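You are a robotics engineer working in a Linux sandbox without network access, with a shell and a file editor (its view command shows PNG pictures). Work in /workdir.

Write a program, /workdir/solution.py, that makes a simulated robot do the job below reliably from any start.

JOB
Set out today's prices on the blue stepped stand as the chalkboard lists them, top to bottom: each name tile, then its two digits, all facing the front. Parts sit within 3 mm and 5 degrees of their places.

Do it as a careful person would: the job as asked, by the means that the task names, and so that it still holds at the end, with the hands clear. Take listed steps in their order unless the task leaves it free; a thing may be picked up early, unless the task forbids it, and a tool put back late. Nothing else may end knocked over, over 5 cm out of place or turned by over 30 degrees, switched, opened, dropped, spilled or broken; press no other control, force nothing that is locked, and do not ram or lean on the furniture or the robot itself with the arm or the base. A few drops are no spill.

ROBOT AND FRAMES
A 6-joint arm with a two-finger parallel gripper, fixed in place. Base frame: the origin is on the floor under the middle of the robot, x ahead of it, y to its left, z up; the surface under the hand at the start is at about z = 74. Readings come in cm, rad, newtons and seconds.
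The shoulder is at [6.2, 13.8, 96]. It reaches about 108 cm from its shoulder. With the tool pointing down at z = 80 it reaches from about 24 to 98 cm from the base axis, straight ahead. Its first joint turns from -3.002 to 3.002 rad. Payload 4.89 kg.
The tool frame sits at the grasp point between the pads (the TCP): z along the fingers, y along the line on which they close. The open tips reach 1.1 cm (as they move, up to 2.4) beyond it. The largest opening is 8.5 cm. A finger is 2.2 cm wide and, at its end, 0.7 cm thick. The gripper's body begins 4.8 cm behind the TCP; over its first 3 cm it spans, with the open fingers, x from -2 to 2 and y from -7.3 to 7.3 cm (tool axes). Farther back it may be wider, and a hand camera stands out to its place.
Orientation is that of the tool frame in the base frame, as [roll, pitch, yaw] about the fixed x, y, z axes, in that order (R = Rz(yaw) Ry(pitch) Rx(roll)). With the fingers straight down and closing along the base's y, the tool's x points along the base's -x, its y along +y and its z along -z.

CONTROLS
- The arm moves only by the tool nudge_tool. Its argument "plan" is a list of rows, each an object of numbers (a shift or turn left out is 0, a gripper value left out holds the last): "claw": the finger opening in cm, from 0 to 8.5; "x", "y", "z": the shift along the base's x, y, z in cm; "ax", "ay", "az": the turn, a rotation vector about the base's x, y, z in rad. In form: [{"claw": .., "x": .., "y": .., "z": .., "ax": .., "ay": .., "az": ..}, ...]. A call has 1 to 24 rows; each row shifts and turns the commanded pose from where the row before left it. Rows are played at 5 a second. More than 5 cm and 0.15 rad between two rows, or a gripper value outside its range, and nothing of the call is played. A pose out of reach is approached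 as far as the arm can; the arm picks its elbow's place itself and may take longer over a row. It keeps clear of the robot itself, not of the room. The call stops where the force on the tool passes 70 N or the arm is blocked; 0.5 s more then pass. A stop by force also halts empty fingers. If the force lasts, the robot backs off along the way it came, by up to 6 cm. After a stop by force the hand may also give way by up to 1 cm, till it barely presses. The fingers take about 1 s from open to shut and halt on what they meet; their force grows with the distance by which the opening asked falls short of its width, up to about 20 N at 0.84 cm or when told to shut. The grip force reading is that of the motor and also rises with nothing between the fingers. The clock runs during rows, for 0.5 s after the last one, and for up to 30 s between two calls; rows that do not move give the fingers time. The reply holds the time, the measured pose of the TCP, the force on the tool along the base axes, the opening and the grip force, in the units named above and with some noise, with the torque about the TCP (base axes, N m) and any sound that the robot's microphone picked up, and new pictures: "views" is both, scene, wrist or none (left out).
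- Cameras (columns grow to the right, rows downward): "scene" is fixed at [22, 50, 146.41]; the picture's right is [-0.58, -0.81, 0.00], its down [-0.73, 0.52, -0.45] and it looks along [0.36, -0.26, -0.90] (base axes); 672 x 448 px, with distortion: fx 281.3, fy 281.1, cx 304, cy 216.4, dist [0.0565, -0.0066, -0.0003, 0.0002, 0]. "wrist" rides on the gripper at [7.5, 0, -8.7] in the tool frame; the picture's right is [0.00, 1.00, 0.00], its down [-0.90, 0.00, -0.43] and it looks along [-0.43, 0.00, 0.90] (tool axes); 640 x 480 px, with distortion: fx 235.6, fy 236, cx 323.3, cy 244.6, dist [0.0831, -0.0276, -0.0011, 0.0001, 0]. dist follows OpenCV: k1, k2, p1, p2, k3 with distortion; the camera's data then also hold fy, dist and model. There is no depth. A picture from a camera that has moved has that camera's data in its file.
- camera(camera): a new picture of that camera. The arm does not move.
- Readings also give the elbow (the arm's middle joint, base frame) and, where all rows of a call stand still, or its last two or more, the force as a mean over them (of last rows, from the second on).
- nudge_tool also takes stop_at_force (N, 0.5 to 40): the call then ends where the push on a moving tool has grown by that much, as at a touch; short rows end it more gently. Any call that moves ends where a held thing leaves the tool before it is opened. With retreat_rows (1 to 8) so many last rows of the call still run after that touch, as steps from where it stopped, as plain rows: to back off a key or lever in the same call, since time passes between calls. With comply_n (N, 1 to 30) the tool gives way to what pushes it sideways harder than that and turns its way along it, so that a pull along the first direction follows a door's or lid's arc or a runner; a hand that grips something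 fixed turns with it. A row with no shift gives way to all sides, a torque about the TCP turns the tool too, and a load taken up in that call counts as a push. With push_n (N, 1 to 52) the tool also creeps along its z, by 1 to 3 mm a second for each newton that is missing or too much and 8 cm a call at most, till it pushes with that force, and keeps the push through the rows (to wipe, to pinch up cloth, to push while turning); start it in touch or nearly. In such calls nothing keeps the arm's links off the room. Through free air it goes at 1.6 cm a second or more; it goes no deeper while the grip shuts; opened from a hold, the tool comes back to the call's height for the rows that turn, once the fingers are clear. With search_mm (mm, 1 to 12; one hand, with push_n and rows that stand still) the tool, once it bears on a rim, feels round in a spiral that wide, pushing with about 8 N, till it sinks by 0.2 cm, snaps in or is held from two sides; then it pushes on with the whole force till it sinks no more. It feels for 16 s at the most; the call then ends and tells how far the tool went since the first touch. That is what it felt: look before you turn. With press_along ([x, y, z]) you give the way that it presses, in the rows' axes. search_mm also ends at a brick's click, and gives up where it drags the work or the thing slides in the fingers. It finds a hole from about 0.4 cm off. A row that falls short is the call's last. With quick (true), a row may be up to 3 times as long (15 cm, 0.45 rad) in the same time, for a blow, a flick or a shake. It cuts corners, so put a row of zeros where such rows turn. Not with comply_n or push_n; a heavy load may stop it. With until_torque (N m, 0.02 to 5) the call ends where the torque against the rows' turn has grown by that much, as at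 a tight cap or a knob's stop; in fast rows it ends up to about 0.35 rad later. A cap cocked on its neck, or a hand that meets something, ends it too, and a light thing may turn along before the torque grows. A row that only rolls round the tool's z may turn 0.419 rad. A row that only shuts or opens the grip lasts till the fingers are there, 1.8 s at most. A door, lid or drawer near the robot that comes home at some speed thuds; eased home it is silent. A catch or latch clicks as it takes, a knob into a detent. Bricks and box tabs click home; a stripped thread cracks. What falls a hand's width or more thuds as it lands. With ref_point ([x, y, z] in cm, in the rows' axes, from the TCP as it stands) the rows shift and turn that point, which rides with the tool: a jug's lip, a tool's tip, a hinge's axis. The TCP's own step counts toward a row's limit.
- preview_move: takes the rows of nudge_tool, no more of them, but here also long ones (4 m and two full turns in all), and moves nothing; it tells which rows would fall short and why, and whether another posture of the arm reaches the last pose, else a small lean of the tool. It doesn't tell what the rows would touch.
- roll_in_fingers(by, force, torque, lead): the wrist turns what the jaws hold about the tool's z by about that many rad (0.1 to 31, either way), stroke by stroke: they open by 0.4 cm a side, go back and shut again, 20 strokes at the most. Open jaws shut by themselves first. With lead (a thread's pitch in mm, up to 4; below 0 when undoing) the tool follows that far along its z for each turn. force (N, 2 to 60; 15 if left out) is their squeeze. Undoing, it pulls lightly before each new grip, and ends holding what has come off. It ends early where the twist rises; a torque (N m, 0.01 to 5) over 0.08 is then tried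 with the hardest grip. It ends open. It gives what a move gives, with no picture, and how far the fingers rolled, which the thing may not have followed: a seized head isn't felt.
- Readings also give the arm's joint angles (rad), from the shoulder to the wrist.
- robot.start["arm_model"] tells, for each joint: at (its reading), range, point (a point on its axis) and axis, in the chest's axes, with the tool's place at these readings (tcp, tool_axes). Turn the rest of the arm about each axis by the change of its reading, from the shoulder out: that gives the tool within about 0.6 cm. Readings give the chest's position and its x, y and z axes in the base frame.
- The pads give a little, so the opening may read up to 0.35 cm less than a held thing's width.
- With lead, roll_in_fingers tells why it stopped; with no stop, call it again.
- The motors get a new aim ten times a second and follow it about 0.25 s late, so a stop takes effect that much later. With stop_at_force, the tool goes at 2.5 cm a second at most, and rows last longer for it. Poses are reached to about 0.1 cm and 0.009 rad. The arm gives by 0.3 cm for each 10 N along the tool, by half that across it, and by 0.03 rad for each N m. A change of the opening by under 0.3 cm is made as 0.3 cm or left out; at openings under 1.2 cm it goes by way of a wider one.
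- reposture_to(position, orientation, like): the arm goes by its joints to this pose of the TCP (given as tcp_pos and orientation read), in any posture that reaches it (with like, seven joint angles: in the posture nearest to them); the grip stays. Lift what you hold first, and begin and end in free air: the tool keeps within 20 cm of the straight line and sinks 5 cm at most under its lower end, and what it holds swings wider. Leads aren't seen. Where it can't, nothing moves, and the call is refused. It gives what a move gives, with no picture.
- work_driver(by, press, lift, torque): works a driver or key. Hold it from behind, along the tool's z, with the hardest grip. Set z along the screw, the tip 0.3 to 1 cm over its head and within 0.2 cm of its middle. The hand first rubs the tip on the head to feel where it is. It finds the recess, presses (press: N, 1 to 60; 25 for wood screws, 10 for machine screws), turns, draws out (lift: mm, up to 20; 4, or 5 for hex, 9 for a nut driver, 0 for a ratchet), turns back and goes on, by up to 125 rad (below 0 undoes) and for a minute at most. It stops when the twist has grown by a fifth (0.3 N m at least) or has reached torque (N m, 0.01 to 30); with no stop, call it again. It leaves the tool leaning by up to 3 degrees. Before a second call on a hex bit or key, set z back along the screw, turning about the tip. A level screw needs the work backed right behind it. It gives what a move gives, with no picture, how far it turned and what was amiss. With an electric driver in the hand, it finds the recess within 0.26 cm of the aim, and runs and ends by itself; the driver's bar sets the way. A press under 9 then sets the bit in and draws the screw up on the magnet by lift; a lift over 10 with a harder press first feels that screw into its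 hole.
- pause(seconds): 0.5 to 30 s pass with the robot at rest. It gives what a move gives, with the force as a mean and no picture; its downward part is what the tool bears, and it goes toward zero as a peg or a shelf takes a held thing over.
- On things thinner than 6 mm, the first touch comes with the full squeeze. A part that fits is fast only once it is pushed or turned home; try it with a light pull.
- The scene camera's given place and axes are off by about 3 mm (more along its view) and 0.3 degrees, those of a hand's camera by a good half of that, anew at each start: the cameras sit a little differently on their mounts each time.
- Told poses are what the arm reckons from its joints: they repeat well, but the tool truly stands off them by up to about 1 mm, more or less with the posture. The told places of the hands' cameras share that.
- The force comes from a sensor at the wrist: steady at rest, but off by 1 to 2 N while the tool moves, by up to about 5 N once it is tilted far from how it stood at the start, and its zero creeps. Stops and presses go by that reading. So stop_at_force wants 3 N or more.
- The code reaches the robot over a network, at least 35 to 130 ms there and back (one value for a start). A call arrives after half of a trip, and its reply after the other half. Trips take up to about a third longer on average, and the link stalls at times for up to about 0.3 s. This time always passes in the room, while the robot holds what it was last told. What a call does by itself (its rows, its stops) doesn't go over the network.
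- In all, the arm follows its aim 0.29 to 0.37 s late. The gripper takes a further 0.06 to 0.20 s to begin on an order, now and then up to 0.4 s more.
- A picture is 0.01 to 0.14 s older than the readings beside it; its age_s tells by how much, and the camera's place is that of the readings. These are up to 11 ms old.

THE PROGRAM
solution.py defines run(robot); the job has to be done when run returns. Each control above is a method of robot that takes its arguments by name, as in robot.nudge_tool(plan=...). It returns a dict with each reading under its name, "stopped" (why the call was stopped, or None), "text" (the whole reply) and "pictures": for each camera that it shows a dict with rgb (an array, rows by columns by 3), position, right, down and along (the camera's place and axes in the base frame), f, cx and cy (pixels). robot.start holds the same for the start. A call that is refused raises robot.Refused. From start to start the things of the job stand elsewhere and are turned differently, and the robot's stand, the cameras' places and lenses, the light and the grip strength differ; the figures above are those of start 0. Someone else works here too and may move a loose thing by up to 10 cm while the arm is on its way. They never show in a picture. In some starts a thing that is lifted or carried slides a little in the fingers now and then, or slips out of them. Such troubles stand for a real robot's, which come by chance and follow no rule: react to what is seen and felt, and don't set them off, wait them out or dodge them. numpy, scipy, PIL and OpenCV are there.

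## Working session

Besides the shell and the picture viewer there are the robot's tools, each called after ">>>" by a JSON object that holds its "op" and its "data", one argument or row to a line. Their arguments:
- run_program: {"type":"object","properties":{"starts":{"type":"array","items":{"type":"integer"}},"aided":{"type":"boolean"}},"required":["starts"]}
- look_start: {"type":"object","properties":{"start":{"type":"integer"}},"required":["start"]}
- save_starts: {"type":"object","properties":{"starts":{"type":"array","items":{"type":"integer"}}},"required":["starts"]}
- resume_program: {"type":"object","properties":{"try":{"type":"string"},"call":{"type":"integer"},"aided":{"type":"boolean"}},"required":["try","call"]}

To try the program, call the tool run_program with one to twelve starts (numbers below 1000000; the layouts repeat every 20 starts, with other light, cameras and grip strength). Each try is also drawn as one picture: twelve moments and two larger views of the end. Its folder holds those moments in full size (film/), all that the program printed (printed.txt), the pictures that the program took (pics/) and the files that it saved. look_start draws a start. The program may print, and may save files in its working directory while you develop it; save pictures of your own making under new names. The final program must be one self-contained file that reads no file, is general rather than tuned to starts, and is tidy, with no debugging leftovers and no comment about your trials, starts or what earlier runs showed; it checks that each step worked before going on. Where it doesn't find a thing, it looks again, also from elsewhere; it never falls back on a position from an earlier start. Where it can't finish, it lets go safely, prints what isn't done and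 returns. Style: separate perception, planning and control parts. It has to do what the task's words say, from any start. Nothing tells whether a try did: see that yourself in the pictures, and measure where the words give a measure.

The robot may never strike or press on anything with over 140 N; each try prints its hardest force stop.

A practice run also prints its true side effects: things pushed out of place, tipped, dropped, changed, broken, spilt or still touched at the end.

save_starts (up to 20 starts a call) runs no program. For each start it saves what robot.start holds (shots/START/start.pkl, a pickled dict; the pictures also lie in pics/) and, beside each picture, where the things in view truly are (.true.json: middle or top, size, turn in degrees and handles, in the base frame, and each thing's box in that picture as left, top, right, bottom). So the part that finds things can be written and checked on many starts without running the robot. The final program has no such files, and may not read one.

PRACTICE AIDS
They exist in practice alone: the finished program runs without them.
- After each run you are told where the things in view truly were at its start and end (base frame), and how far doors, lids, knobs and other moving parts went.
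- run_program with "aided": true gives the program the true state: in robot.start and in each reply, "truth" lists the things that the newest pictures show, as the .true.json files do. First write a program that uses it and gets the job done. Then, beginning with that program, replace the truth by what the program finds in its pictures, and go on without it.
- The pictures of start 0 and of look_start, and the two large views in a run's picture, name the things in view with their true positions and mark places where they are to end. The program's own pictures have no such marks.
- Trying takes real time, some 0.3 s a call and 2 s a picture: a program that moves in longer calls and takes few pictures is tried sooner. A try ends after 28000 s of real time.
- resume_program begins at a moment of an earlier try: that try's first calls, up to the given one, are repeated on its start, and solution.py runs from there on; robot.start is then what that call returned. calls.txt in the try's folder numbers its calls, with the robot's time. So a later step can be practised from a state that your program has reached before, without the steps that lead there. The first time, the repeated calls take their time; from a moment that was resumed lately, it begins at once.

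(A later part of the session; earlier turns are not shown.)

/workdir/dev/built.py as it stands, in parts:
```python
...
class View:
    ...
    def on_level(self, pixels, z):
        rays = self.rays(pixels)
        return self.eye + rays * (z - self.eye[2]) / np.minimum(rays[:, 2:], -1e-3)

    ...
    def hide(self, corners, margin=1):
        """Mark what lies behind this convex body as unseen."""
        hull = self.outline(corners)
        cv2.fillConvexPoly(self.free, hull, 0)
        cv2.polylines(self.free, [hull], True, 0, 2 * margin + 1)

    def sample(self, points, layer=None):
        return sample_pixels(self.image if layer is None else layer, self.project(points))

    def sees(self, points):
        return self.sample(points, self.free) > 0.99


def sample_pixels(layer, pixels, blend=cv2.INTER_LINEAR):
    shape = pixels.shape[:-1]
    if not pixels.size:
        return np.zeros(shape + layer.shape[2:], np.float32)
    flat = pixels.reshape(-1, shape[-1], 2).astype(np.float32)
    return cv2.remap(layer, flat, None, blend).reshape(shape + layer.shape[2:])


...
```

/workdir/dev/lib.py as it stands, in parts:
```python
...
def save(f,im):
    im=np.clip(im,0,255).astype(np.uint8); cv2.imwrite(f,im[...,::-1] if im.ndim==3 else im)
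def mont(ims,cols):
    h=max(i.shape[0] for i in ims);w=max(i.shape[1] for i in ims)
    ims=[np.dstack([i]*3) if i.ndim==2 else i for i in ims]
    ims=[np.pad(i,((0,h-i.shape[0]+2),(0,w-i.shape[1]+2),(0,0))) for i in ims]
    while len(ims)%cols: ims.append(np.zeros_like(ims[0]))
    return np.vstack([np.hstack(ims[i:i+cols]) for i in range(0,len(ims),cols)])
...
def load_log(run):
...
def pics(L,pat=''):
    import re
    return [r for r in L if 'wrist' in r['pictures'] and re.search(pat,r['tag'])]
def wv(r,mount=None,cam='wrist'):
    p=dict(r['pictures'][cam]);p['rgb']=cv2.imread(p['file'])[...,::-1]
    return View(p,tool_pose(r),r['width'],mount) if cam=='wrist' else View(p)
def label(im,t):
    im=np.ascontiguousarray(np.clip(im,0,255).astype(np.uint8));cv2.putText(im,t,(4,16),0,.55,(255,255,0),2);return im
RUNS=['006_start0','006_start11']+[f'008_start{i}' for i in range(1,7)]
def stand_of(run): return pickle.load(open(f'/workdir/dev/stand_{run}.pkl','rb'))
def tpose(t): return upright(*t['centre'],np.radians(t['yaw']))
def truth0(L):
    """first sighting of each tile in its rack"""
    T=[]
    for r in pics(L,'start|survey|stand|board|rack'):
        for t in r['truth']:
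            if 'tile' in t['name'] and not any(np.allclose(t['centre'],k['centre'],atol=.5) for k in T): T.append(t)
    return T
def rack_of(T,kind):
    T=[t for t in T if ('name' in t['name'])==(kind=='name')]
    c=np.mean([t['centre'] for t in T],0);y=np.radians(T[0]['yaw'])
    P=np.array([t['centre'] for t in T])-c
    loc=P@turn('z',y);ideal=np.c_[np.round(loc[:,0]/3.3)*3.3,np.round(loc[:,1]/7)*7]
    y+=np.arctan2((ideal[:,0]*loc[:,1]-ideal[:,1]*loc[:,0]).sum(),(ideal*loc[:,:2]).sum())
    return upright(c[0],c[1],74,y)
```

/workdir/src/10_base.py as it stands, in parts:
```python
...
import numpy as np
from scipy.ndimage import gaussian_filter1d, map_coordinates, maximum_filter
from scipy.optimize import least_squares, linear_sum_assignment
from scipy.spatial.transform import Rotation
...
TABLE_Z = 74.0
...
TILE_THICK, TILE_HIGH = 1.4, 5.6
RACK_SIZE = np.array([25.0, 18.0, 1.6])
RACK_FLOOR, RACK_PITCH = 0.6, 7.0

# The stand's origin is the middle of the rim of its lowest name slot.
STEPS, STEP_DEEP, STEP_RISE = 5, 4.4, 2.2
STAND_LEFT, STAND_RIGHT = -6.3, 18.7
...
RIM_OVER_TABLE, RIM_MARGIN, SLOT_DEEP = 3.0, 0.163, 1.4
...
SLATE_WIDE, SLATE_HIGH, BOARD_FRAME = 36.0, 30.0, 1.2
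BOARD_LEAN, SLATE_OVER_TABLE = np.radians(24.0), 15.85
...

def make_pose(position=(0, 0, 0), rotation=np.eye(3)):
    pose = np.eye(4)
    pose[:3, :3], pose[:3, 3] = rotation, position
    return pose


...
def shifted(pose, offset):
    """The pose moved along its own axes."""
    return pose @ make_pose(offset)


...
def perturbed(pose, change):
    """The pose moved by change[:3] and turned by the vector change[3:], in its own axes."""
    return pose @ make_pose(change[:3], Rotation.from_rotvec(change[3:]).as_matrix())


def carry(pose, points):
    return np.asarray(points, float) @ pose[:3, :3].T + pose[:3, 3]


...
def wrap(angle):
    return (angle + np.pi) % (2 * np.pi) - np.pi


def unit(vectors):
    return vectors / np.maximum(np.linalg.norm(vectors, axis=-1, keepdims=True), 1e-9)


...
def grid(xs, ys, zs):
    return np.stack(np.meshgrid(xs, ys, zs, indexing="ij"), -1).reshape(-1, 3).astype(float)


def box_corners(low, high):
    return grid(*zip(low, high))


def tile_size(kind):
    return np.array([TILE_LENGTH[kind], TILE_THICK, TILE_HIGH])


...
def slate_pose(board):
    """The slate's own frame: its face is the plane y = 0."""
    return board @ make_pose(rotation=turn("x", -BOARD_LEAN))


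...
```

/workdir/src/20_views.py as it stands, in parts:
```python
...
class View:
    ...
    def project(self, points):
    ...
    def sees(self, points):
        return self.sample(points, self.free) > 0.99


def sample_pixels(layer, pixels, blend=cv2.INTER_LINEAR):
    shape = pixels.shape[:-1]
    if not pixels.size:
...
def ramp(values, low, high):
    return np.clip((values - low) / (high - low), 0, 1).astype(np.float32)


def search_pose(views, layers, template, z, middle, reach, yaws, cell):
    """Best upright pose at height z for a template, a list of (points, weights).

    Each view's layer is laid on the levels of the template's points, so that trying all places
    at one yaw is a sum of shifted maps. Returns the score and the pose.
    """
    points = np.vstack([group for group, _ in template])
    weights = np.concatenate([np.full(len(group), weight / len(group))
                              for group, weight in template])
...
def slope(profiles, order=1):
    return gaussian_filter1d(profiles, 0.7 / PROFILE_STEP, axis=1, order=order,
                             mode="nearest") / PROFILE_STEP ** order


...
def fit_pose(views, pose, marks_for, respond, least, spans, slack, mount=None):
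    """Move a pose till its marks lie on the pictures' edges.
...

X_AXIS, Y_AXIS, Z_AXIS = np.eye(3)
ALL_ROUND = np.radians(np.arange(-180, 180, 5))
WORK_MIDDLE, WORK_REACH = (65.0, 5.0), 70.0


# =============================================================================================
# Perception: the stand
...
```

View /workdir/dev/m.png

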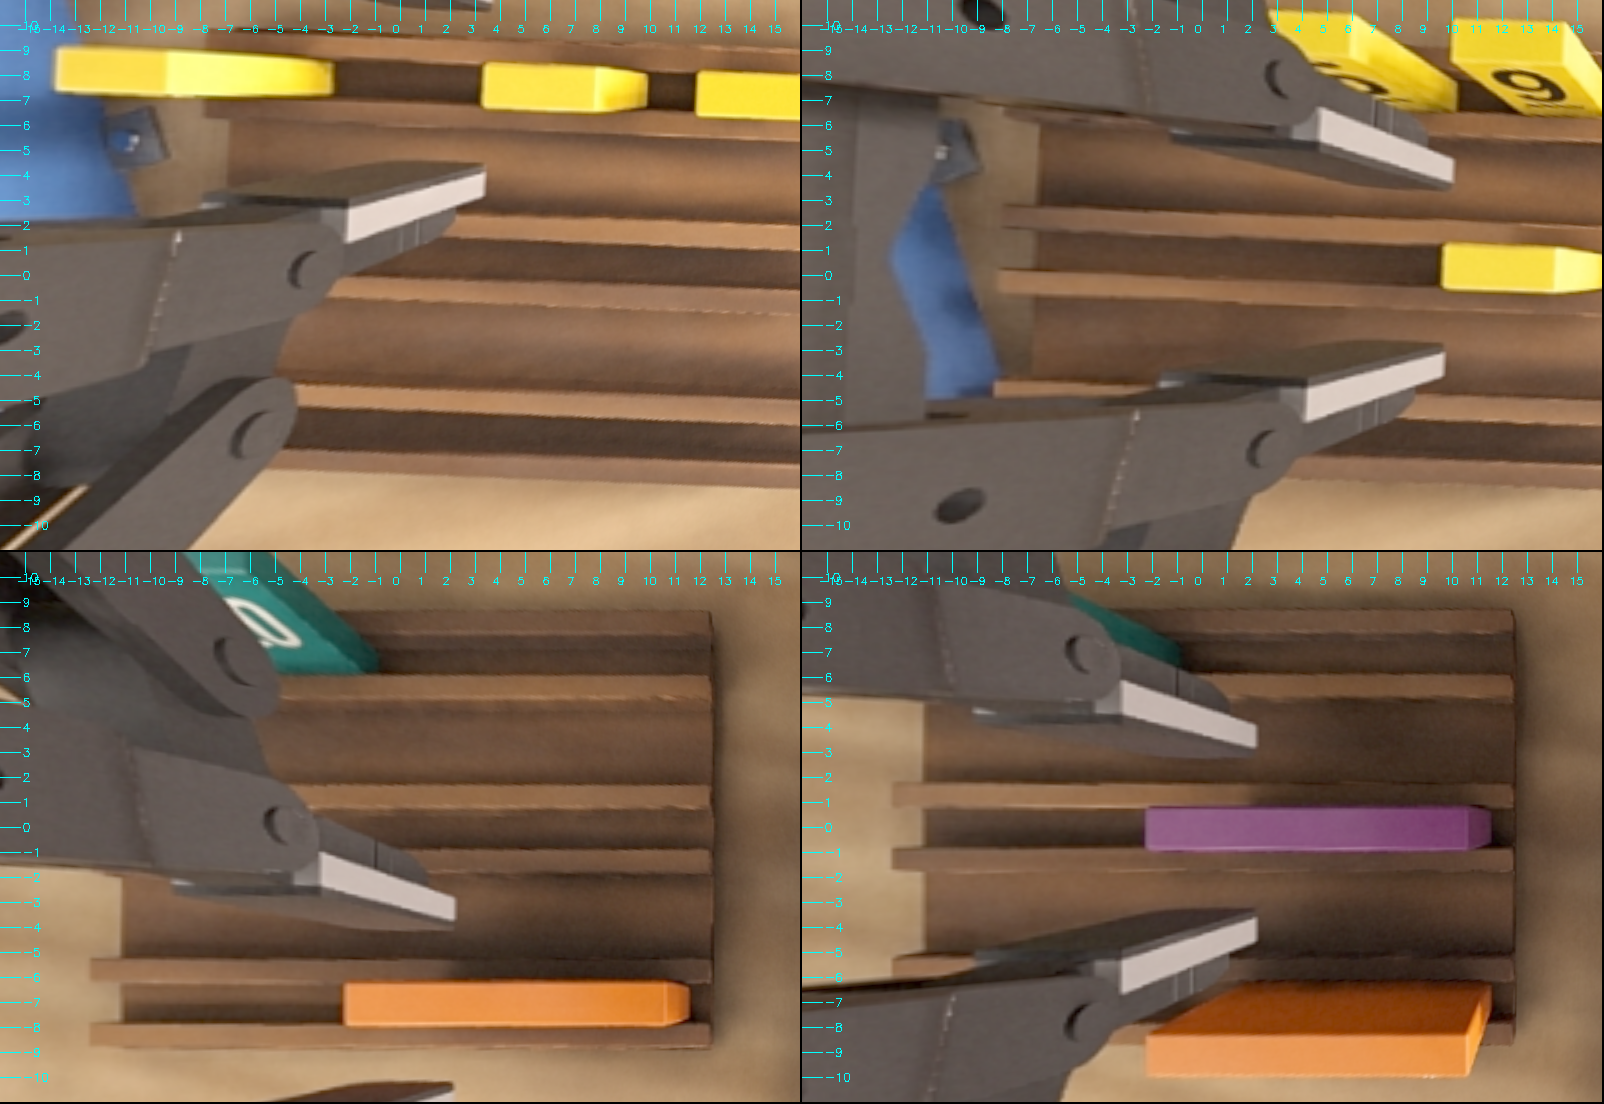

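```bash
cd /workdir && python3 - <<'E'
s=open('src/10_base.py').read()
s=s.replace('''RACK_SIZE = np.array([25.0, 18.0, 1.6])
RACK_FLOOR, RACK_PITCH = 0.6, 7.0
''','''
# A rack's origin is on the table under its middle.
RACK_LONG, RACK_DEEP, RACK_FLOOR, RACK_HIGH = 25.0, 17.5, 0.6, 1.6
GROOVES, GROOVE_WIDE, RAIL_WIDE = (-7.0, 0.0, 7.0), 1.7, 0.9
RACK_PLACES = {"name": (-6.5, 6.5), "digit": (-9.9, -3.3, 3.3, 9.9)}
''')
s+='''

class Boxes:
    """A set of boxes, each with a pose and half sizes."""

    def __init__(self, poses=(), halves=()):
        self.poses = np.reshape(poses, (-1, 4, 4))
        self.halves = np.reshape(halves, (-1, 3))

    @classmethod
    def spanning(cls, limits):
        """Boxes along the axes, from (low corner, high corner) pairs."""
        limits = np.sort(np.array(limits, float), axis=1)
        return cls([make_pose(pair.mean(0)) for pair in limits], (limits[:, 1] - limits[:, 0]) / 2)

    def __add__(self, other):
        return Boxes(np.r_[self.poses, other.poses], np.r_[self.halves, other.halves])

    def at(self, poses):
        """The set carried to one pose or, one copy after the other, to several."""
        poses = np.reshape(poses, (-1, 1, 4, 4))
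        return Boxes(poses @ self.poses, np.tile(self.halves, (len(poses), 1)))

    def grown(self, margin):
        return Boxes(self.poses, self.halves + margin)

    def near(self, point, reach):
        local = np.einsum("nij,ni->nj", self.poses[:, :3, :3], point - self.poses[:, :3, 3])
        close = np.linalg.norm(np.maximum(np.abs(local) - self.halves, 0), axis=1) < reach
        return Boxes(self.poses[close], self.halves[close])

    def first_hit(self, eye, rays):
        """After how many of its own lengths each ray from `eye` meets a box."""
        hits = np.full(len(rays), np.inf)
        for pose, half in zip(self.poses, self.halves):
            origin, ways = (eye - pose[:3, 3]) @ pose[:3, :3], rays @ pose[:3, :3] + 1e-12
            middle, width = -origin / ways, half / np.abs(ways)
            enter, leave = (middle - width).max(1), (middle + width).min(1)
            hits = np.where((enter < leave) & (enter > 0), np.minimum(hits, enter), hits)
        return hits

    def gaps(self, other, enough=3.0):
        """For each box, its least distance from the other set, up to `enough`; below 0 inside."""
        offsets = self.poses[:, None, :3, 3] - other.poses[None, :, :3, 3]
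        local = np.einsum("mij,nmi->nmj", other.poses[:, :3, :3], offsets)
        rough = np.linalg.norm(np.maximum(np.abs(local) - other.halves, 0), axis=2)
        mine, theirs = np.nonzero(rough < np.linalg.norm(self.halves, axis=1)[:, None] + enough)
        a, b = (poses[:, :3, :3].transpose(0, 2, 1) for poses in
                (self.poses[mine], other.poses[theirs]))
        crossed = np.cross(a[:, :, None], b[:, None, :]).reshape(-1, 9, 3)
        axes = np.concatenate([a, b, unit(crossed)], 1)
        spans = sum((np.abs(axes @ sides.transpose(0, 2, 1)) * halves[:, None]).sum(2)
                    for sides, halves in ((a, self.halves[mine]), (b, other.halves[theirs])))
        along = np.abs((axes * offsets[mine, theirs][:, None]).sum(2)) - spans
        along[np.linalg.norm(axes, axis=2) < 0.5] = -np.inf
        gaps = np.full(len(self.poses), float(enough))
        np.minimum.at(gaps, mine, along.max(1, initial=-np.inf))
        return gaps
'''
open('src/10_base.py','w').write(s)
s=open('dev/lib.py').read()
s=s.replace("if 'tile' in t['name'] and not any","if 'tile' in t['name'] and 'rack' not in t['name'] and not any")
open('dev/lib.py','w').write(s)
E
cat > dev/t8.py <<'E'
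from lib import *
cols={'lime':(0,255,0),'orange':(255,160,0),'tomato':(255,0,0),'onion':(200,0,255),'cassava':(150,90,40),'cabbage':(0,220,220),'number':(255,255,0)}
ims=[]
for run in RUNS[:6]:
    L=load_log(run);p,m=stand_of(run);T=truth0(L)
    if run==RUNS[0]: print({t['name'] for t in T},len(T))
    A=np.zeros((256,360,3),np.float32);B=A.copy()
    def plot(px,col):
        hsv=cv2.cvtColor((px[None]/255).astype(np.float32),cv2.COLOR_RGB2HSV)[0]
        h=((hsv[:,0]+20)%360*3).astype(int);ok=h<360
        A[(255-hsv[ok,1]*255).astype(int),h[ok]]=col
        ok=(h>60)&(h<190)
        B[(255-hsv[ok,1]*255).astype(int),(hsv[ok,2]*359).astype(int)]=col
    fg=[]
    for r in pics(L,'rack|hover|placed'):
        v=wv(r,m);bx=[t for t in r['truth'] if 'tile' in t['name'] and 'rack' not in t['name'] and t['tilt']==0]
        if not bx: continue
        W=Boxes([tpose(t) for t in bx],[np.array(t['size'])/2 for t in bx])
        for t in bx:
            h=np.array(t['size'])/2
            q=np.random.uniform(-.6,.6,(60,3));k=np.random.randint(0,3,60);q[np.arange(60),k]=np.random.choice([-1,1],60);q[k!=2,2]=np.abs(q[k!=2,2])
            q=q[~((k==1)&(q[:,1]<0))]
            P=carry(tpose(t),q*h);ok=v.sees(P)&(W.first_hit(v.eye,P-v.eye)>.99)
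            fg.append((v.sample(P[ok]),cols[t['name'].split()[0]]))
            v.hide(carry(tpose(t),box_corners(-h,h)),3)
        px=np.random.uniform((0,0),(639,330),(500,2));ok=(sample_pixels(v.free,px)>.99)&(np.linalg.norm(v.on_level(px,74)-p[:3,3],axis=1)<32)
        plot(sample_pixels(v.image,px[ok]),(90,90,90))
    for px,c in fg:
        if len(px): plot(px,c)
    ims+=[label(A,run+' hue/sat'),label(B,'val/sat')]
save('dev/m.png',mont(ims,4))
E
python3 dev/t8.py
```

```text
{'number eight tile', 'number one tile', 'onion name tile', 'number two tile', 'number three tile', 'orange name tile', 'tomato name tile', 'number four tile', 'number seven tile', 'cassava name tile', 'number zero tile', 'number nine tile', 'number five tile', 'cabbage name tile', 'lime name tile'} 18Traceback (most recent call last):
  File "/workdir/dev/t8.py", line 27, in <module>
    plot(sample_pixels(v.image,px[ok]),(90,90,90))
    ~~~~^^^^^^^^^^^^^^^^^^^^^^^^^^^^^^^^^^^^^^^^^^
  File "/workdir/dev/t8.py", line 9, in plot
    hsv=cv2.cvtColor((px[None]/255).astype(np.float32),cv2.COLOR_RGB2HSV)[0]
        ~~~~~~~~~~~~^^^^^^^^^^^^^^^^^^^^^^^^^^^^^^^^^^^^^^^^^^^^^^^^^^^^^
cv2.error: OpenCV(4.12.0) /io/opencv/modules/imgproc/src/color.cpp:199: error: (-215:Assertion failed) !_src.empty() in function 'cvtColor'
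```

View /workdir/dev/m.png

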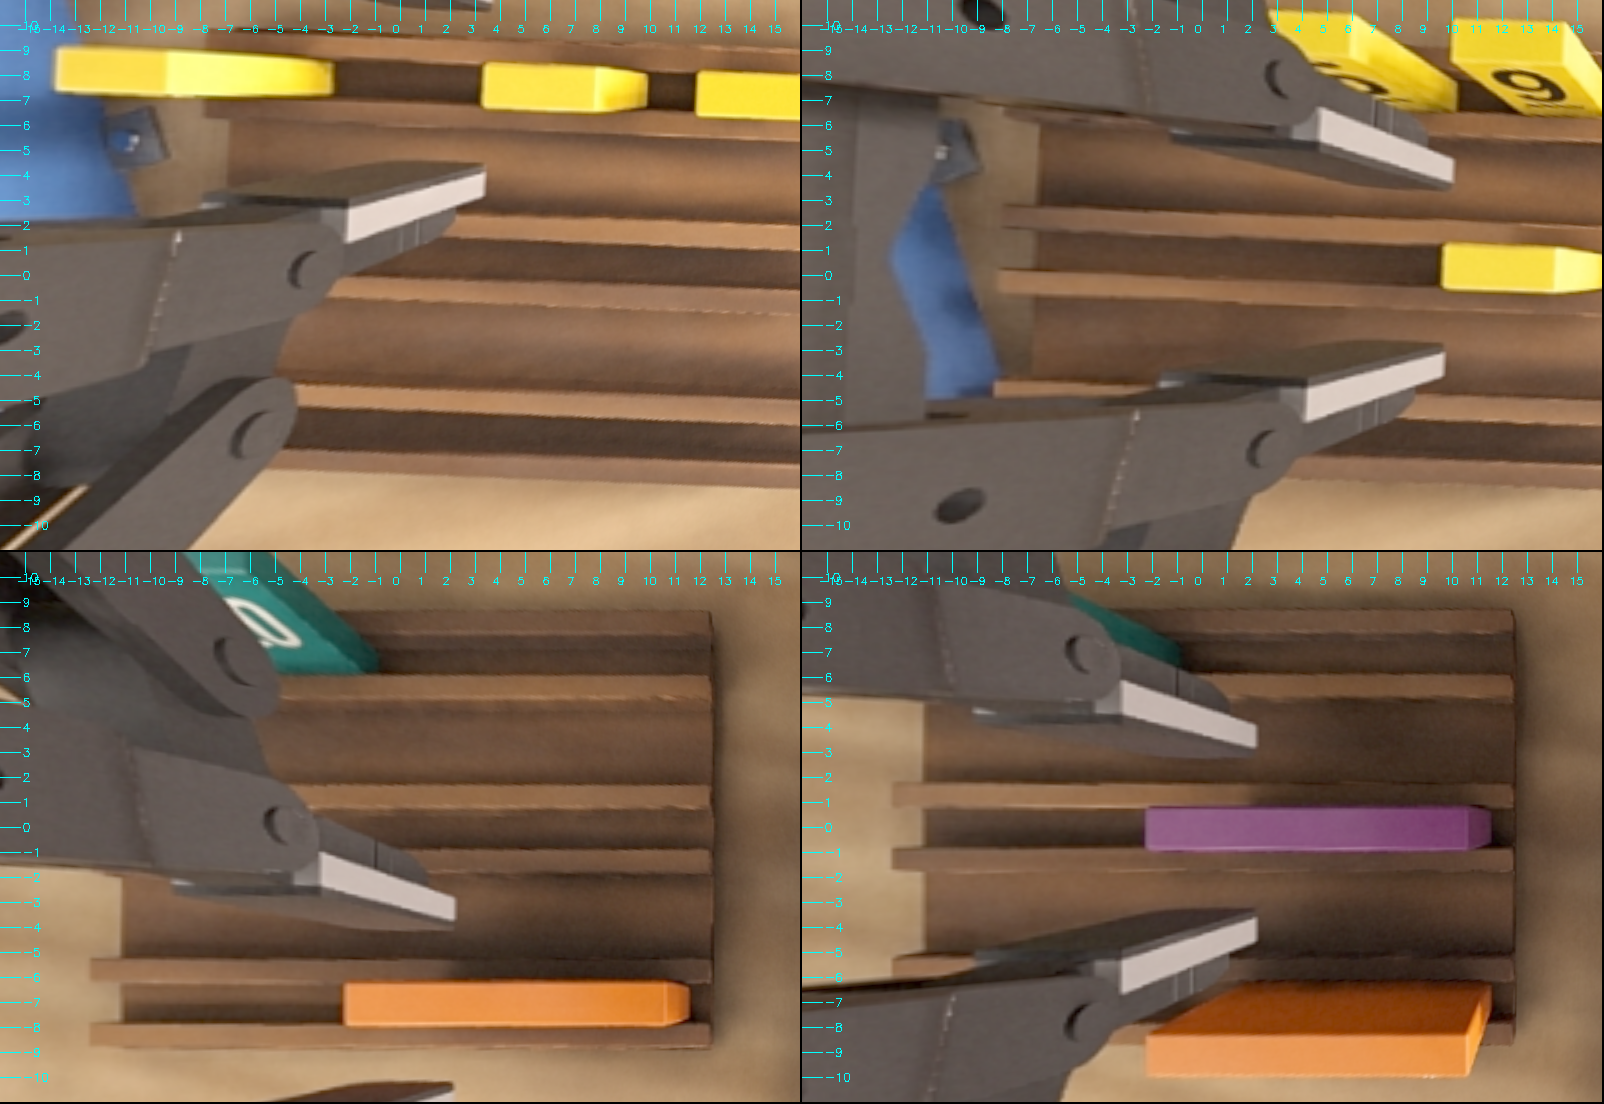

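```bash
cd /workdir && sed -i 's/        plot(sample_pixels(v.image,px\[ok\]),(90,90,90))/        if ok.any(): plot(sample_pixels(v.image,px[ok]),(90,90,90))/' dev/t8.py && python3 dev/t8.py >/dev/null && echo ok
```

```text
ok
```

View /workdir/dev/m.png

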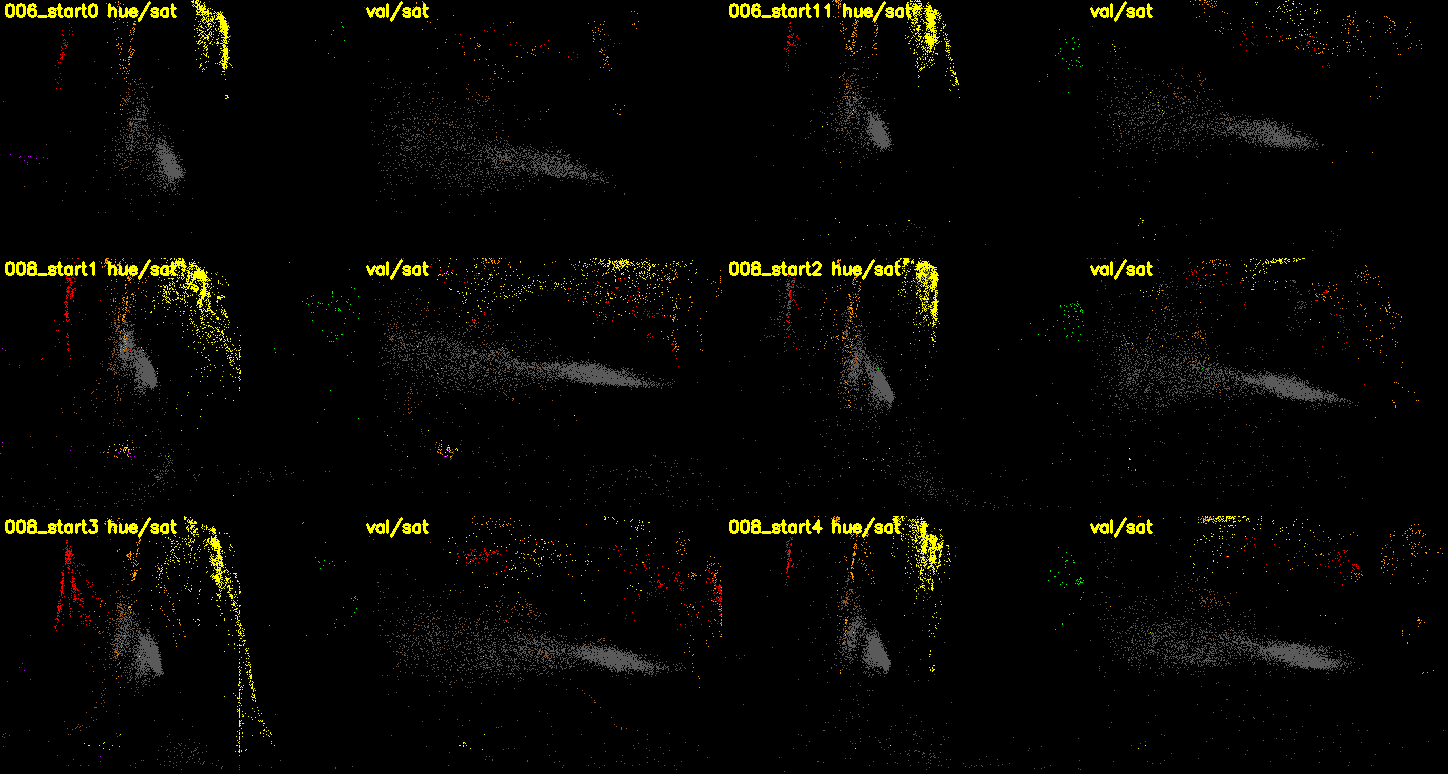

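```bash
cd /workdir && python3 - <<'E'
s=open('src/20_views.py').read()
a=s.index('X_AXIS, Y_AXIS')
open('src/20_views.py','w').write(s[:a].rstrip()+'\n')
rest=s[a:]
b=s.index('# ====',a)
open('src/30_fixtures.py','w').write('\n\n'+s[b:])
s=open('src/10_base.py').read()
s=s.replace('''def make_pose(position''','''X_AXIS, Y_AXIS, Z_AXIS = np.eye(3)


def make_pose(position''',1)
s=s.replace('''    pose = np.eye(4)
    pose[:3, :3], pose[:3, 3] = rotation, position
    return pose
''','''    """One pose or, given stacks of positions or rotations, a stack of them."""
    stack = np.broadcast_shapes(np.shape(position)[:-1], np.shape(rotation)[:-2])
    pose = np.zeros(stack + (4, 4))
    pose[..., :3, :3], pose[..., :3, 3], pose[..., 3, 3] = rotation, position, 1.0
    return pose
''')
s=s.replace("return pose @ make_pose(change[:3], Rotation.from_rotvec(change[3:]).as_matrix())","change = np.asarray(change, float)\n    return pose @ make_pose(change[..., :3], Rotation.from_rotvec(change[..., 3:]).as_matrix())")
open('src/10_base.py','w').write(s)
s=open('src/20_views.py').read()
s=s.replace('''def search_pose(''','''ALL_ROUND = np.radians(np.arange(-180, 180, 5))
WORK_MIDDLE, WORK_REACH = (65.0, 5.0), 70.0


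def search_pose(''')
open('src/20_views.py','w').write(s)
E
cat > src/15_world.py <<'E'


# =============================================================================================
# The world as far as it is known
# =============================================================================================

TABLE_BOXES = Boxes.spanning([((-100, -200, TABLE_Z - 50), (250, 200, TABLE_Z))])
STAND_BOXES = Boxes.spanning(
    [((STAND_LEFT, (step - 0.5) * STEP_DEEP, -RIM_OVER_TABLE),
      (STAND_RIGHT, (step + 0.5) * STEP_DEEP, step * STEP_RISE)) for step in range(STEPS)]
    + [((STAND_LEFT - 2.3, 7.7, -RIM_OVER_TABLE), (STAND_RIGHT + 2.3, 9.9, 0.5 - RIM_OVER_TABLE))])
RACK_BOXES = Boxes.spanning(
    [((-RACK_LONG / 2, -RACK_DEEP / 2, 0), (RACK_LONG / 2, RACK_DEEP / 2, RACK_FLOOR))]
    + [((-RACK_LONG / 2, y + side * GROOVE_WIDE / 2, 0),
        (RACK_LONG / 2, y + side * (GROOVE_WIDE / 2 + RAIL_WIDE), RACK_HIGH))
       for y in GROOVES for side in (-1, 1)])
BOARD_BOXES = (Boxes([shifted(slate_pose(np.eye(4)), (0, 0.3, 0))],
                     [(SLATE_WIDE / 2 + BOARD_FRAME, 1.0, SLATE_HIGH / 2 + BOARD_FRAME)])
               + Boxes.spanning([((x - 0.8, -10.0, -SLATE_OVER_TABLE), (x + 0.8, 10.5, -13.6))
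                                 for x in (-11.0, 11.0)]))


@dataclass(eq=False)
class Tile:
    kind: str
    pose: np.ndarray                # None while it is in the hand or mislaid
    paint: np.ndarray = None        # hue, saturation and log brightness
    print: np.ndarray = None        # picture of the ink on its face
    home: np.ndarray = None         # where it stood at first
    up_known: bool = True           # False where it may really be upside down

    @property
    def half(self):
        return tile_size(self.kind) / 2

    def box(self, pose=None):
        return Boxes(self.pose if pose is None else pose, self.half)


@dataclass
class World:
    stand: np.ndarray = None
    board: np.ndarray = None
    racks: dict = field(default_factory=dict)
    tiles: list = field(default_factory=list)
    backdrop: np.ndarray = None     # how common each colour is around the tiles

    def others(self, tile):
        return [other for other in self.tiles if other is not tile and other.pose is not None]

    def fixtures(self):
        boxes = TABLE_BOXES + RACK_BOXES.at(list(self.racks.values()))
        for shape, pose in ((STAND_BOXES, self.stand), (BOARD_BOXES, self.board)):
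            if pose is not None:
                boxes += shape.at(pose)
        return boxes

    def boxes(self, without=None):
        return sum((other.box() for other in self.others(without)), self.fixtures())
E
cat > src/40_tiles.py <<'E'


# =============================================================================================
# Perception: tiles
# =============================================================================================

COLOUR_BINS = (90, 20, 20)
BOX_CORNERS = box_corners((-1, -1, -1), (1, 1, 1))
BOX_EDGES = np.array([(i, i | bit) for i in range(8) for bit in (1, 2, 4) if not i & bit])
EDGE_ROUNDING = 0.06


def shades(image):
    """Hue (degrees), saturation and log brightness."""
    hue, saturation, value = np.moveaxis(cv2.cvtColor(image / 255, cv2.COLOR_RGB2HSV), -1, 0)
    return np.stack([hue, saturation, np.log(np.clip(value, 0.05, 1))], -1)


def colour_bins(colours):
    shares = (colours - (0, 0, -3)) / (360, 1, 3)
    return tuple(np.moveaxis((shares.clip(0, 0.999) * COLOUR_BINS).astype(int), -1, 0))


def learn_backdrop(views, world):
    """How often each colour is seen on and around the table, tiles aside."""
    counts = np.zeros(COLOUR_BINS)
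    tiles = sum((tile.box().grown(0.4) for tile in world.others(None)), Boxes())
    for view in views:
        pixels = grid(np.arange(0, view.image.shape[1], 4), np.arange(0, view.image.shape[0], 4),
                      [0])[:, :2].astype(int)
        near = np.linalg.norm(view.on_level(pixels, TABLE_Z) - world.stand[:3, 3], axis=1) < 45
        columns, rows = pixels[near & np.isinf(tiles.first_hit(view.eye, view.rays(pixels)))].T
        np.add.at(counts, colour_bins(shades(view.image)[rows, columns]), view.free[rows, columns])
    return gaussian_filter(counts / counts.sum(), 0.6, mode=("wrap", "nearest", "nearest"))


def paint_evidence(view, paint, backdrop):
    """For each pixel, from -1 (backdrop) to 1 (a tile of this paint)."""
    hue, saturation, value = np.meshgrid(*[(np.arange(count) + 0.5) / count
                                           for count in COLOUR_BINS], indexing="ij")
    hue_off = (360 * hue - paint[0] + 180) % 360 - 180
    density = (np.exp(-0.5 * (hue_off / (4.0 + 8.0 * min(abs(wrap(np.radians(paint[0] - 20))), 1))) ** 2)
               * np.exp(-0.5 * ((3 * value - 3 - paint[2]) / 0.5) ** 2)
               * (np.exp(-0.5 * ((saturation - paint[1]) / 0.14) ** 2) + 0.05 * (saturation > 0.2)))
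    odds = (density / density.sum() + 1e-7) / (backdrop + 1e-5)
    table = np.clip(np.log(odds) / 2, -1, 1).astype(np.float32)
    return table[colour_bins(shades(cv2.GaussianBlur(view.image, (0, 0), 0.6)))]


def learn_paint(views, tile, world):
    """The median colour of the blank parts of a tile's faces."""
    rim = grid(np.linspace(-0.85, 0.85, 9), [-1, 0, 1], [0.85, 1]) * tile.half
    points = carry(tile.pose, rim[(rim[:, 1] == 0) == (rim[:, 2] == tile.half[2])])
    solid = world.boxes(tile) + tile.box().grown(-0.02)
    colours = np.vstack([view.sample(points[view.sees(points) & view.in_sight(points, solid)])
                         for view in views])
    return shades(np.median(colours, 0)[None, None])[0, 0]


class Silhouettes:
    """Scores tile poses near a place by the paint that their outlines enclose."""

    def __init__(self, views, tile, world, place, reach):
        self.views, self.corners = views, BOX_CORNERS * tile.half
        self.layers = [tile_evidence(view, tile, world, place, reach) for view in views]
        self.sums = [np.cumsum(layer, 1) for layer in self.layers]
        self.scales = [(np.linalg.norm(place - view.eye) / view.focal[0]) ** 2 for view in views]

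    def enclosed(self, poses, sums):
        corners = self.corners @ poses[:, :3, :3].transpose(0, 2, 1) + poses[:, None, :3, 3]
        total = np.zeros(len(poses))
        for view, running, scale in zip(self.views, sums, self.scales):
            pixels = view.project(corners).astype(np.float32)
            top, bottom = pixels[..., 1].min(1), pixels[..., 1].max(1)
            rows = top[:, None] + (bottom - top)[:, None] * np.linspace(0.02, 0.98, 25, dtype="f")
            first, last = (pixels[:, BOX_EDGES[:, end], None] for end in (0, 1))
            share = (rows[:, None] - first[..., 1]) / (last[..., 1] - first[..., 1] + 1e-4)
            columns = first[..., 0] + share * (last[..., 0] - first[..., 0])
            crossing = (share >= 0) & (share <= 1)
            left, right = (np.where(crossing, sign * columns, -1e4).max(1) * sign - 0.5
                           for sign in (-1, 1))
            ends = np.stack([left, right]).clip(0, running.shape[1] - 1)
            values = sample_pixels(running, np.stack([ends, np.stack([rows, rows])], -1))
            total += (values[1] - values[0]).mean(1) * (bottom - top) * scale
        return total

    def score(self, poses):
        sunk = TABLE_Z - 0.15 - (self.corners @ poses[:, 2, :3].T + poses[:, 2, 3]).min(0)
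        return self.enclosed(poses, self.sums) - 20 * sunk.clip(0)

    def fill(self, pose):
        """The mean evidence inside a pose's outline, from -1 to 1."""
        weight = self.enclosed(pose[None], [np.cumsum(np.abs(layer), 1) for layer in self.layers])
        return float(self.enclosed(pose[None], self.sums)[0] / max(weight[0], 1.0))

    def climb(self, seeds, spread, parents=24, rounds=16):
        """The best pose reached by ever smaller random steps from the best seeds."""
        random = np.random.default_rng(0)
        poses, scores = seeds, self.score(seeds)
        for size in np.geomspace(1, 0.04, rounds):
            best = np.argsort(-scores)[:max(2, int(parents * size ** 0.6))]
            steps = random.normal(size=(len(best), 400 // len(best), 6)) * spread * size
            steps *= random.random(steps.shape) < 0.6
            steps[:, 0] = 0
            tries = perturbed(np.repeat(poses[best], steps.shape[1], 0), steps.reshape(-1, 6))
            scores = self.score(tries).reshape(len(best), -1)
            poses = tries.reshape(len(best), -1, 4, 4)[np.arange(len(best)), scores.argmax(1)]
            scores = scores.max(1)
        return poses[scores.argmax()]


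def tile_evidence(view, tile, world, place, reach):
    """paint_evidence near a place; 0 where the hand, a known thing or a like tile confuses it."""
    distance = np.linalg.norm(place - view.eye)
    stroke = 2 * int(0.35 * view.focal[0] / distance) + 3
    layer = cv2.morphologyEx(paint_evidence(view, tile.paint, world.backdrop), cv2.MORPH_CLOSE,
                             cv2.getStructuringElement(cv2.MORPH_ELLIPSE, (stroke, stroke)))
    pixels = grid(np.arange(1, layer.shape[1], 3), np.arange(1, layer.shape[0], 3), [0])[:, :2]
    rays = unit(view.rays(pixels))
    near = np.linalg.norm(np.cross(rays, place - view.eye), axis=1) < reach
    alike = sum((other.box().grown(0.2) for other in world.others(tile)
                 if other.kind == tile.kind == "digit"), Boxes())
    depth, twin, in_front = np.full((3, len(rays)), np.inf)
    depth[near] = world.boxes(tile).near(place, distance).first_hit(view.eye, rays[near])
    twin[near] = alike.first_hit(view.eye, rays[near])
    on_table = view.eye[2] + rays[:, 2] * np.minimum(depth, 1e3) < TABLE_Z + 0.05
    against = np.where(on_table, 1.0, ramp(depth - distance, -3.0, 2.0))
    weights = [cv2.resize(values.reshape(-1, len(range(1, layer.shape[0], 3))).T.astype("f"), None,
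                          fx=3, fy=3)[:layer.shape[0], :layer.shape[1]]
               for values in (near & (twin > depth), against)]
    weights = [np.pad(w, [(0, have - got) for have, got in zip(layer.shape, w.shape)]) for w in weights]
    return view.free * layer * np.where(layer > 0, *weights)


def tile_marks(view, pose, half, solid):
    """Marks on those edges of a tile that this view shows."""
    eye = carry(np.linalg.inv(pose), view.eye)
    marks = []
    for first, last in BOX_CORNERS[BOX_EDGES]:
        along, sides = (last - first) / 2, (last + first) / 2
        middle = sides * (half - EDGE_ROUNDING)
        toward = unit(eye - middle)
        facing = (sides * toward)[sides != 0]
        if facing.max() < 0.0 and (sides * (eye - sides * half)).max() < 0:
            continue
        if facing.min() <= 0:
            outward = unit(np.cross(along, toward))
            outward *= np.sign(outward @ sides)
        elif facing.min() > 0.12:
            outward = unit(sides)
        else:
            continue
        length = half @ along - 0.2
        marks += [(middle + EDGE_ROUNDING * outward + t * along, along, outward)
                  for t in np.linspace(-length, length, max(5, int(4 * length)))]
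    marks = np.array(marks).reshape(-1, 3, 3)
    return marks[view.in_sight(carry(pose, marks[:, 0]), solid)]


def colour_change(profiles):
    return np.linalg.norm(slope(profiles), axis=2)


def fit_tile(views, tile, pose, world, slack, spans=(3, 2, 1.5)):
    solid = world.boxes(tile).near(pose[:3, 3], 40.0).grown(-0.05)
    return fit_pose(views, pose, lambda view, now: tile_marks(view, now, tile.half, solid),
                    colour_change, 4.0, spans, slack)
E
python3 - <<'E'
s=open('/workdir/src/20_views.py').read()
s=s.replace('''        return self.sample(points, self.free) > 0.99
''','''        return self.sample(points, self.free) > 0.99

    def in_sight(self, points, boxes):
        return boxes.first_hit(self.eye, points - self.eye) > 1
''')
open('/workdir/src/20_views.py','w').write(s)
s=open('/workdir/src/10_base.py').read()
s=s.replace("import gaussian_filter1d, map_coordinates, maximum_filter","import gaussian_filter, gaussian_filter1d, maximum_filter").replace("least_squares, ","")
open('/workdir/src/10_base.py','w').write(s)
E
cat >> dev/lib.py <<'E'
def kind_of(t): return 'name' if 'name' in t['name'] else 'digit'
def true_world(run):
    L=load_log(run);p,m=stand_of(run);T=truth0(L)
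    w=World(stand=p,racks={k:rack_of(T,k) for k in('name','digit')})
    w.tiles=[Tile(kind_of(t),tpose(t),home=tpose(t)) for t in T]
    V=[wv(r,m) for r in pics(L,'survey|stand|rack')]
    for t,q in zip(w.tiles,T): t.name=q['name'];t.paint=learn_paint(V[6:],t,w)
    w.backdrop=learn_backdrop(V,w)
    return L,w,m
def draw_box(im,v,pose,half,col=(0,255,255),k=1,off=(0,0)):
    px=(v.project(carry(pose,BOX_CORNERS*half))+.5-off)*k-.5
    for a,b in BOX_EDGES: cv2.line(im,tuple(np.round(px[a]*16).astype(int).tolist()),tuple(np.round(px[b]*16).astype(int).tolist()),col,1,cv2.LINE_AA,4)
def crop(v,place,r=70,k=2,im=None):
    c=np.round(v.project(place)).astype(int)-r
    im=v.image if im is None else im
    if im.ndim==2: im=np.dstack([im]*3)
    out=cv2.warpAffine(np.clip(im,0,255).astype(np.uint8),np.array([[1.,0,-c[0]],[0,1,-c[1]]]),(2*r,2*r))
    return cv2.resize(out,None,fx=k,fy=k,interpolation=cv2.INTER_CUBIC),c
E
cat > dev/t9.py <<'E'
from lib import *
ims=[]
for run in ['008_start3','008_start1','008_start2']:
    L,w,m=true_world(run)
    print(run,[(t.name[:6],t.paint.round(2).tolist()) for t in w.tiles if t.kind=='name' or 'zero' in t.name])
    for name,tag in (('cassava','rack name'),('cassava','3 over'),('orange','12 hover'),('four','4 low')):
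        t=[t for t in w.tiles if name in t.name][0];v=wv(pics(L,'^'+tag)[0],m)
        ims.append(label(127+127*np.dstack([paint_evidence(v,t.paint,w.backdrop)]*3)[:400,80:560],run+tag))
save('dev/m.png',mont(ims,4))
E
python3 dev/t9.py
```

```text
008_start3 [('lime n', [111.30000305175781, 0.6800000071525574, -0.6000000238418579]), ('orange', [25.790000915527344, 0.8899999856948853, -0.11999999731779099]), ('tomato', [1.590000033378601, 0.800000011920929, -0.23000000417232513]), ('onion ', [303.4200134277344, 0.6299999952316284, -0.8299999833106995]), ('cassav', [19.350000381469727, 0.699999988079071, -0.9700000286102295]), ('number', [52.939998626708984, 0.8600000143051147, -0.07999999821186066]), ('cabbag', [178.36000061035156, 0.75, -0.7099999785423279])]
008_start1 [('lime n', [106.41999816894531, 0.7300000190734863, -0.699999988079071]), ('orange', [24.299999237060547, 0.9599999785423279, -0.15000000596046448]), ('tomato', [3.0799999237060547, 0.8600000143051147, -0.27000001072883606]), ('onion ', [317.30999755859375, 0.699999988079071, -0.9700000286102295]), ('cassav', [19.350000381469727, 0.7799999713897705, -1.1399999856948853]), ('number', [46.56999969482422, 0.9300000071525574, -0.07999999821186066]), ('cabbag', [171.88999938964844, 0.7599999904632568, -0.8199999928474426])]
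008_start2 [('lime n', [110.72000122070312, 0.699999988079071, -0.7699999809265137]), ('orange', [23.729999542236328, 0.9200000166893005, -0.23000000417232513]), ('tomato', [2.200000047683716, 0.8199999928474426, -0.4099999964237213]), ('onion ', [305.9700012207031, 0.6399999856948853, -1.2100000381469727]), ('cassav', [21.030000686645508, 0.699999988079071, -1.190000057220459]), ('number', [50.77000045776367, 0.9300000071525574, -0.12999999523162842]), ('cabbag', [174.38999938964844, 0.7400000095367432, -0.9700000286102295])]Traceback (most recent call last):
  File "/workdir/dev/t9.py", line 7, in <module>
    t=[t for t in w.tiles if name in t.name][0];v=wv(pics(L,'^'+tag)[0],m)
                                                     ~~~~~~~~~~~~~~~^^^
IndexError: list index out of range
```

```bash
cd /workdir && sed -i "s/^    print(run.*$//; s/'4 low'/'1 low'/" dev/t9.py && sed -i "s/'3 over'/'3 placed|^3 lost'/" dev/t9.py && python3 dev/t9.py
```

```text
(no output)
```

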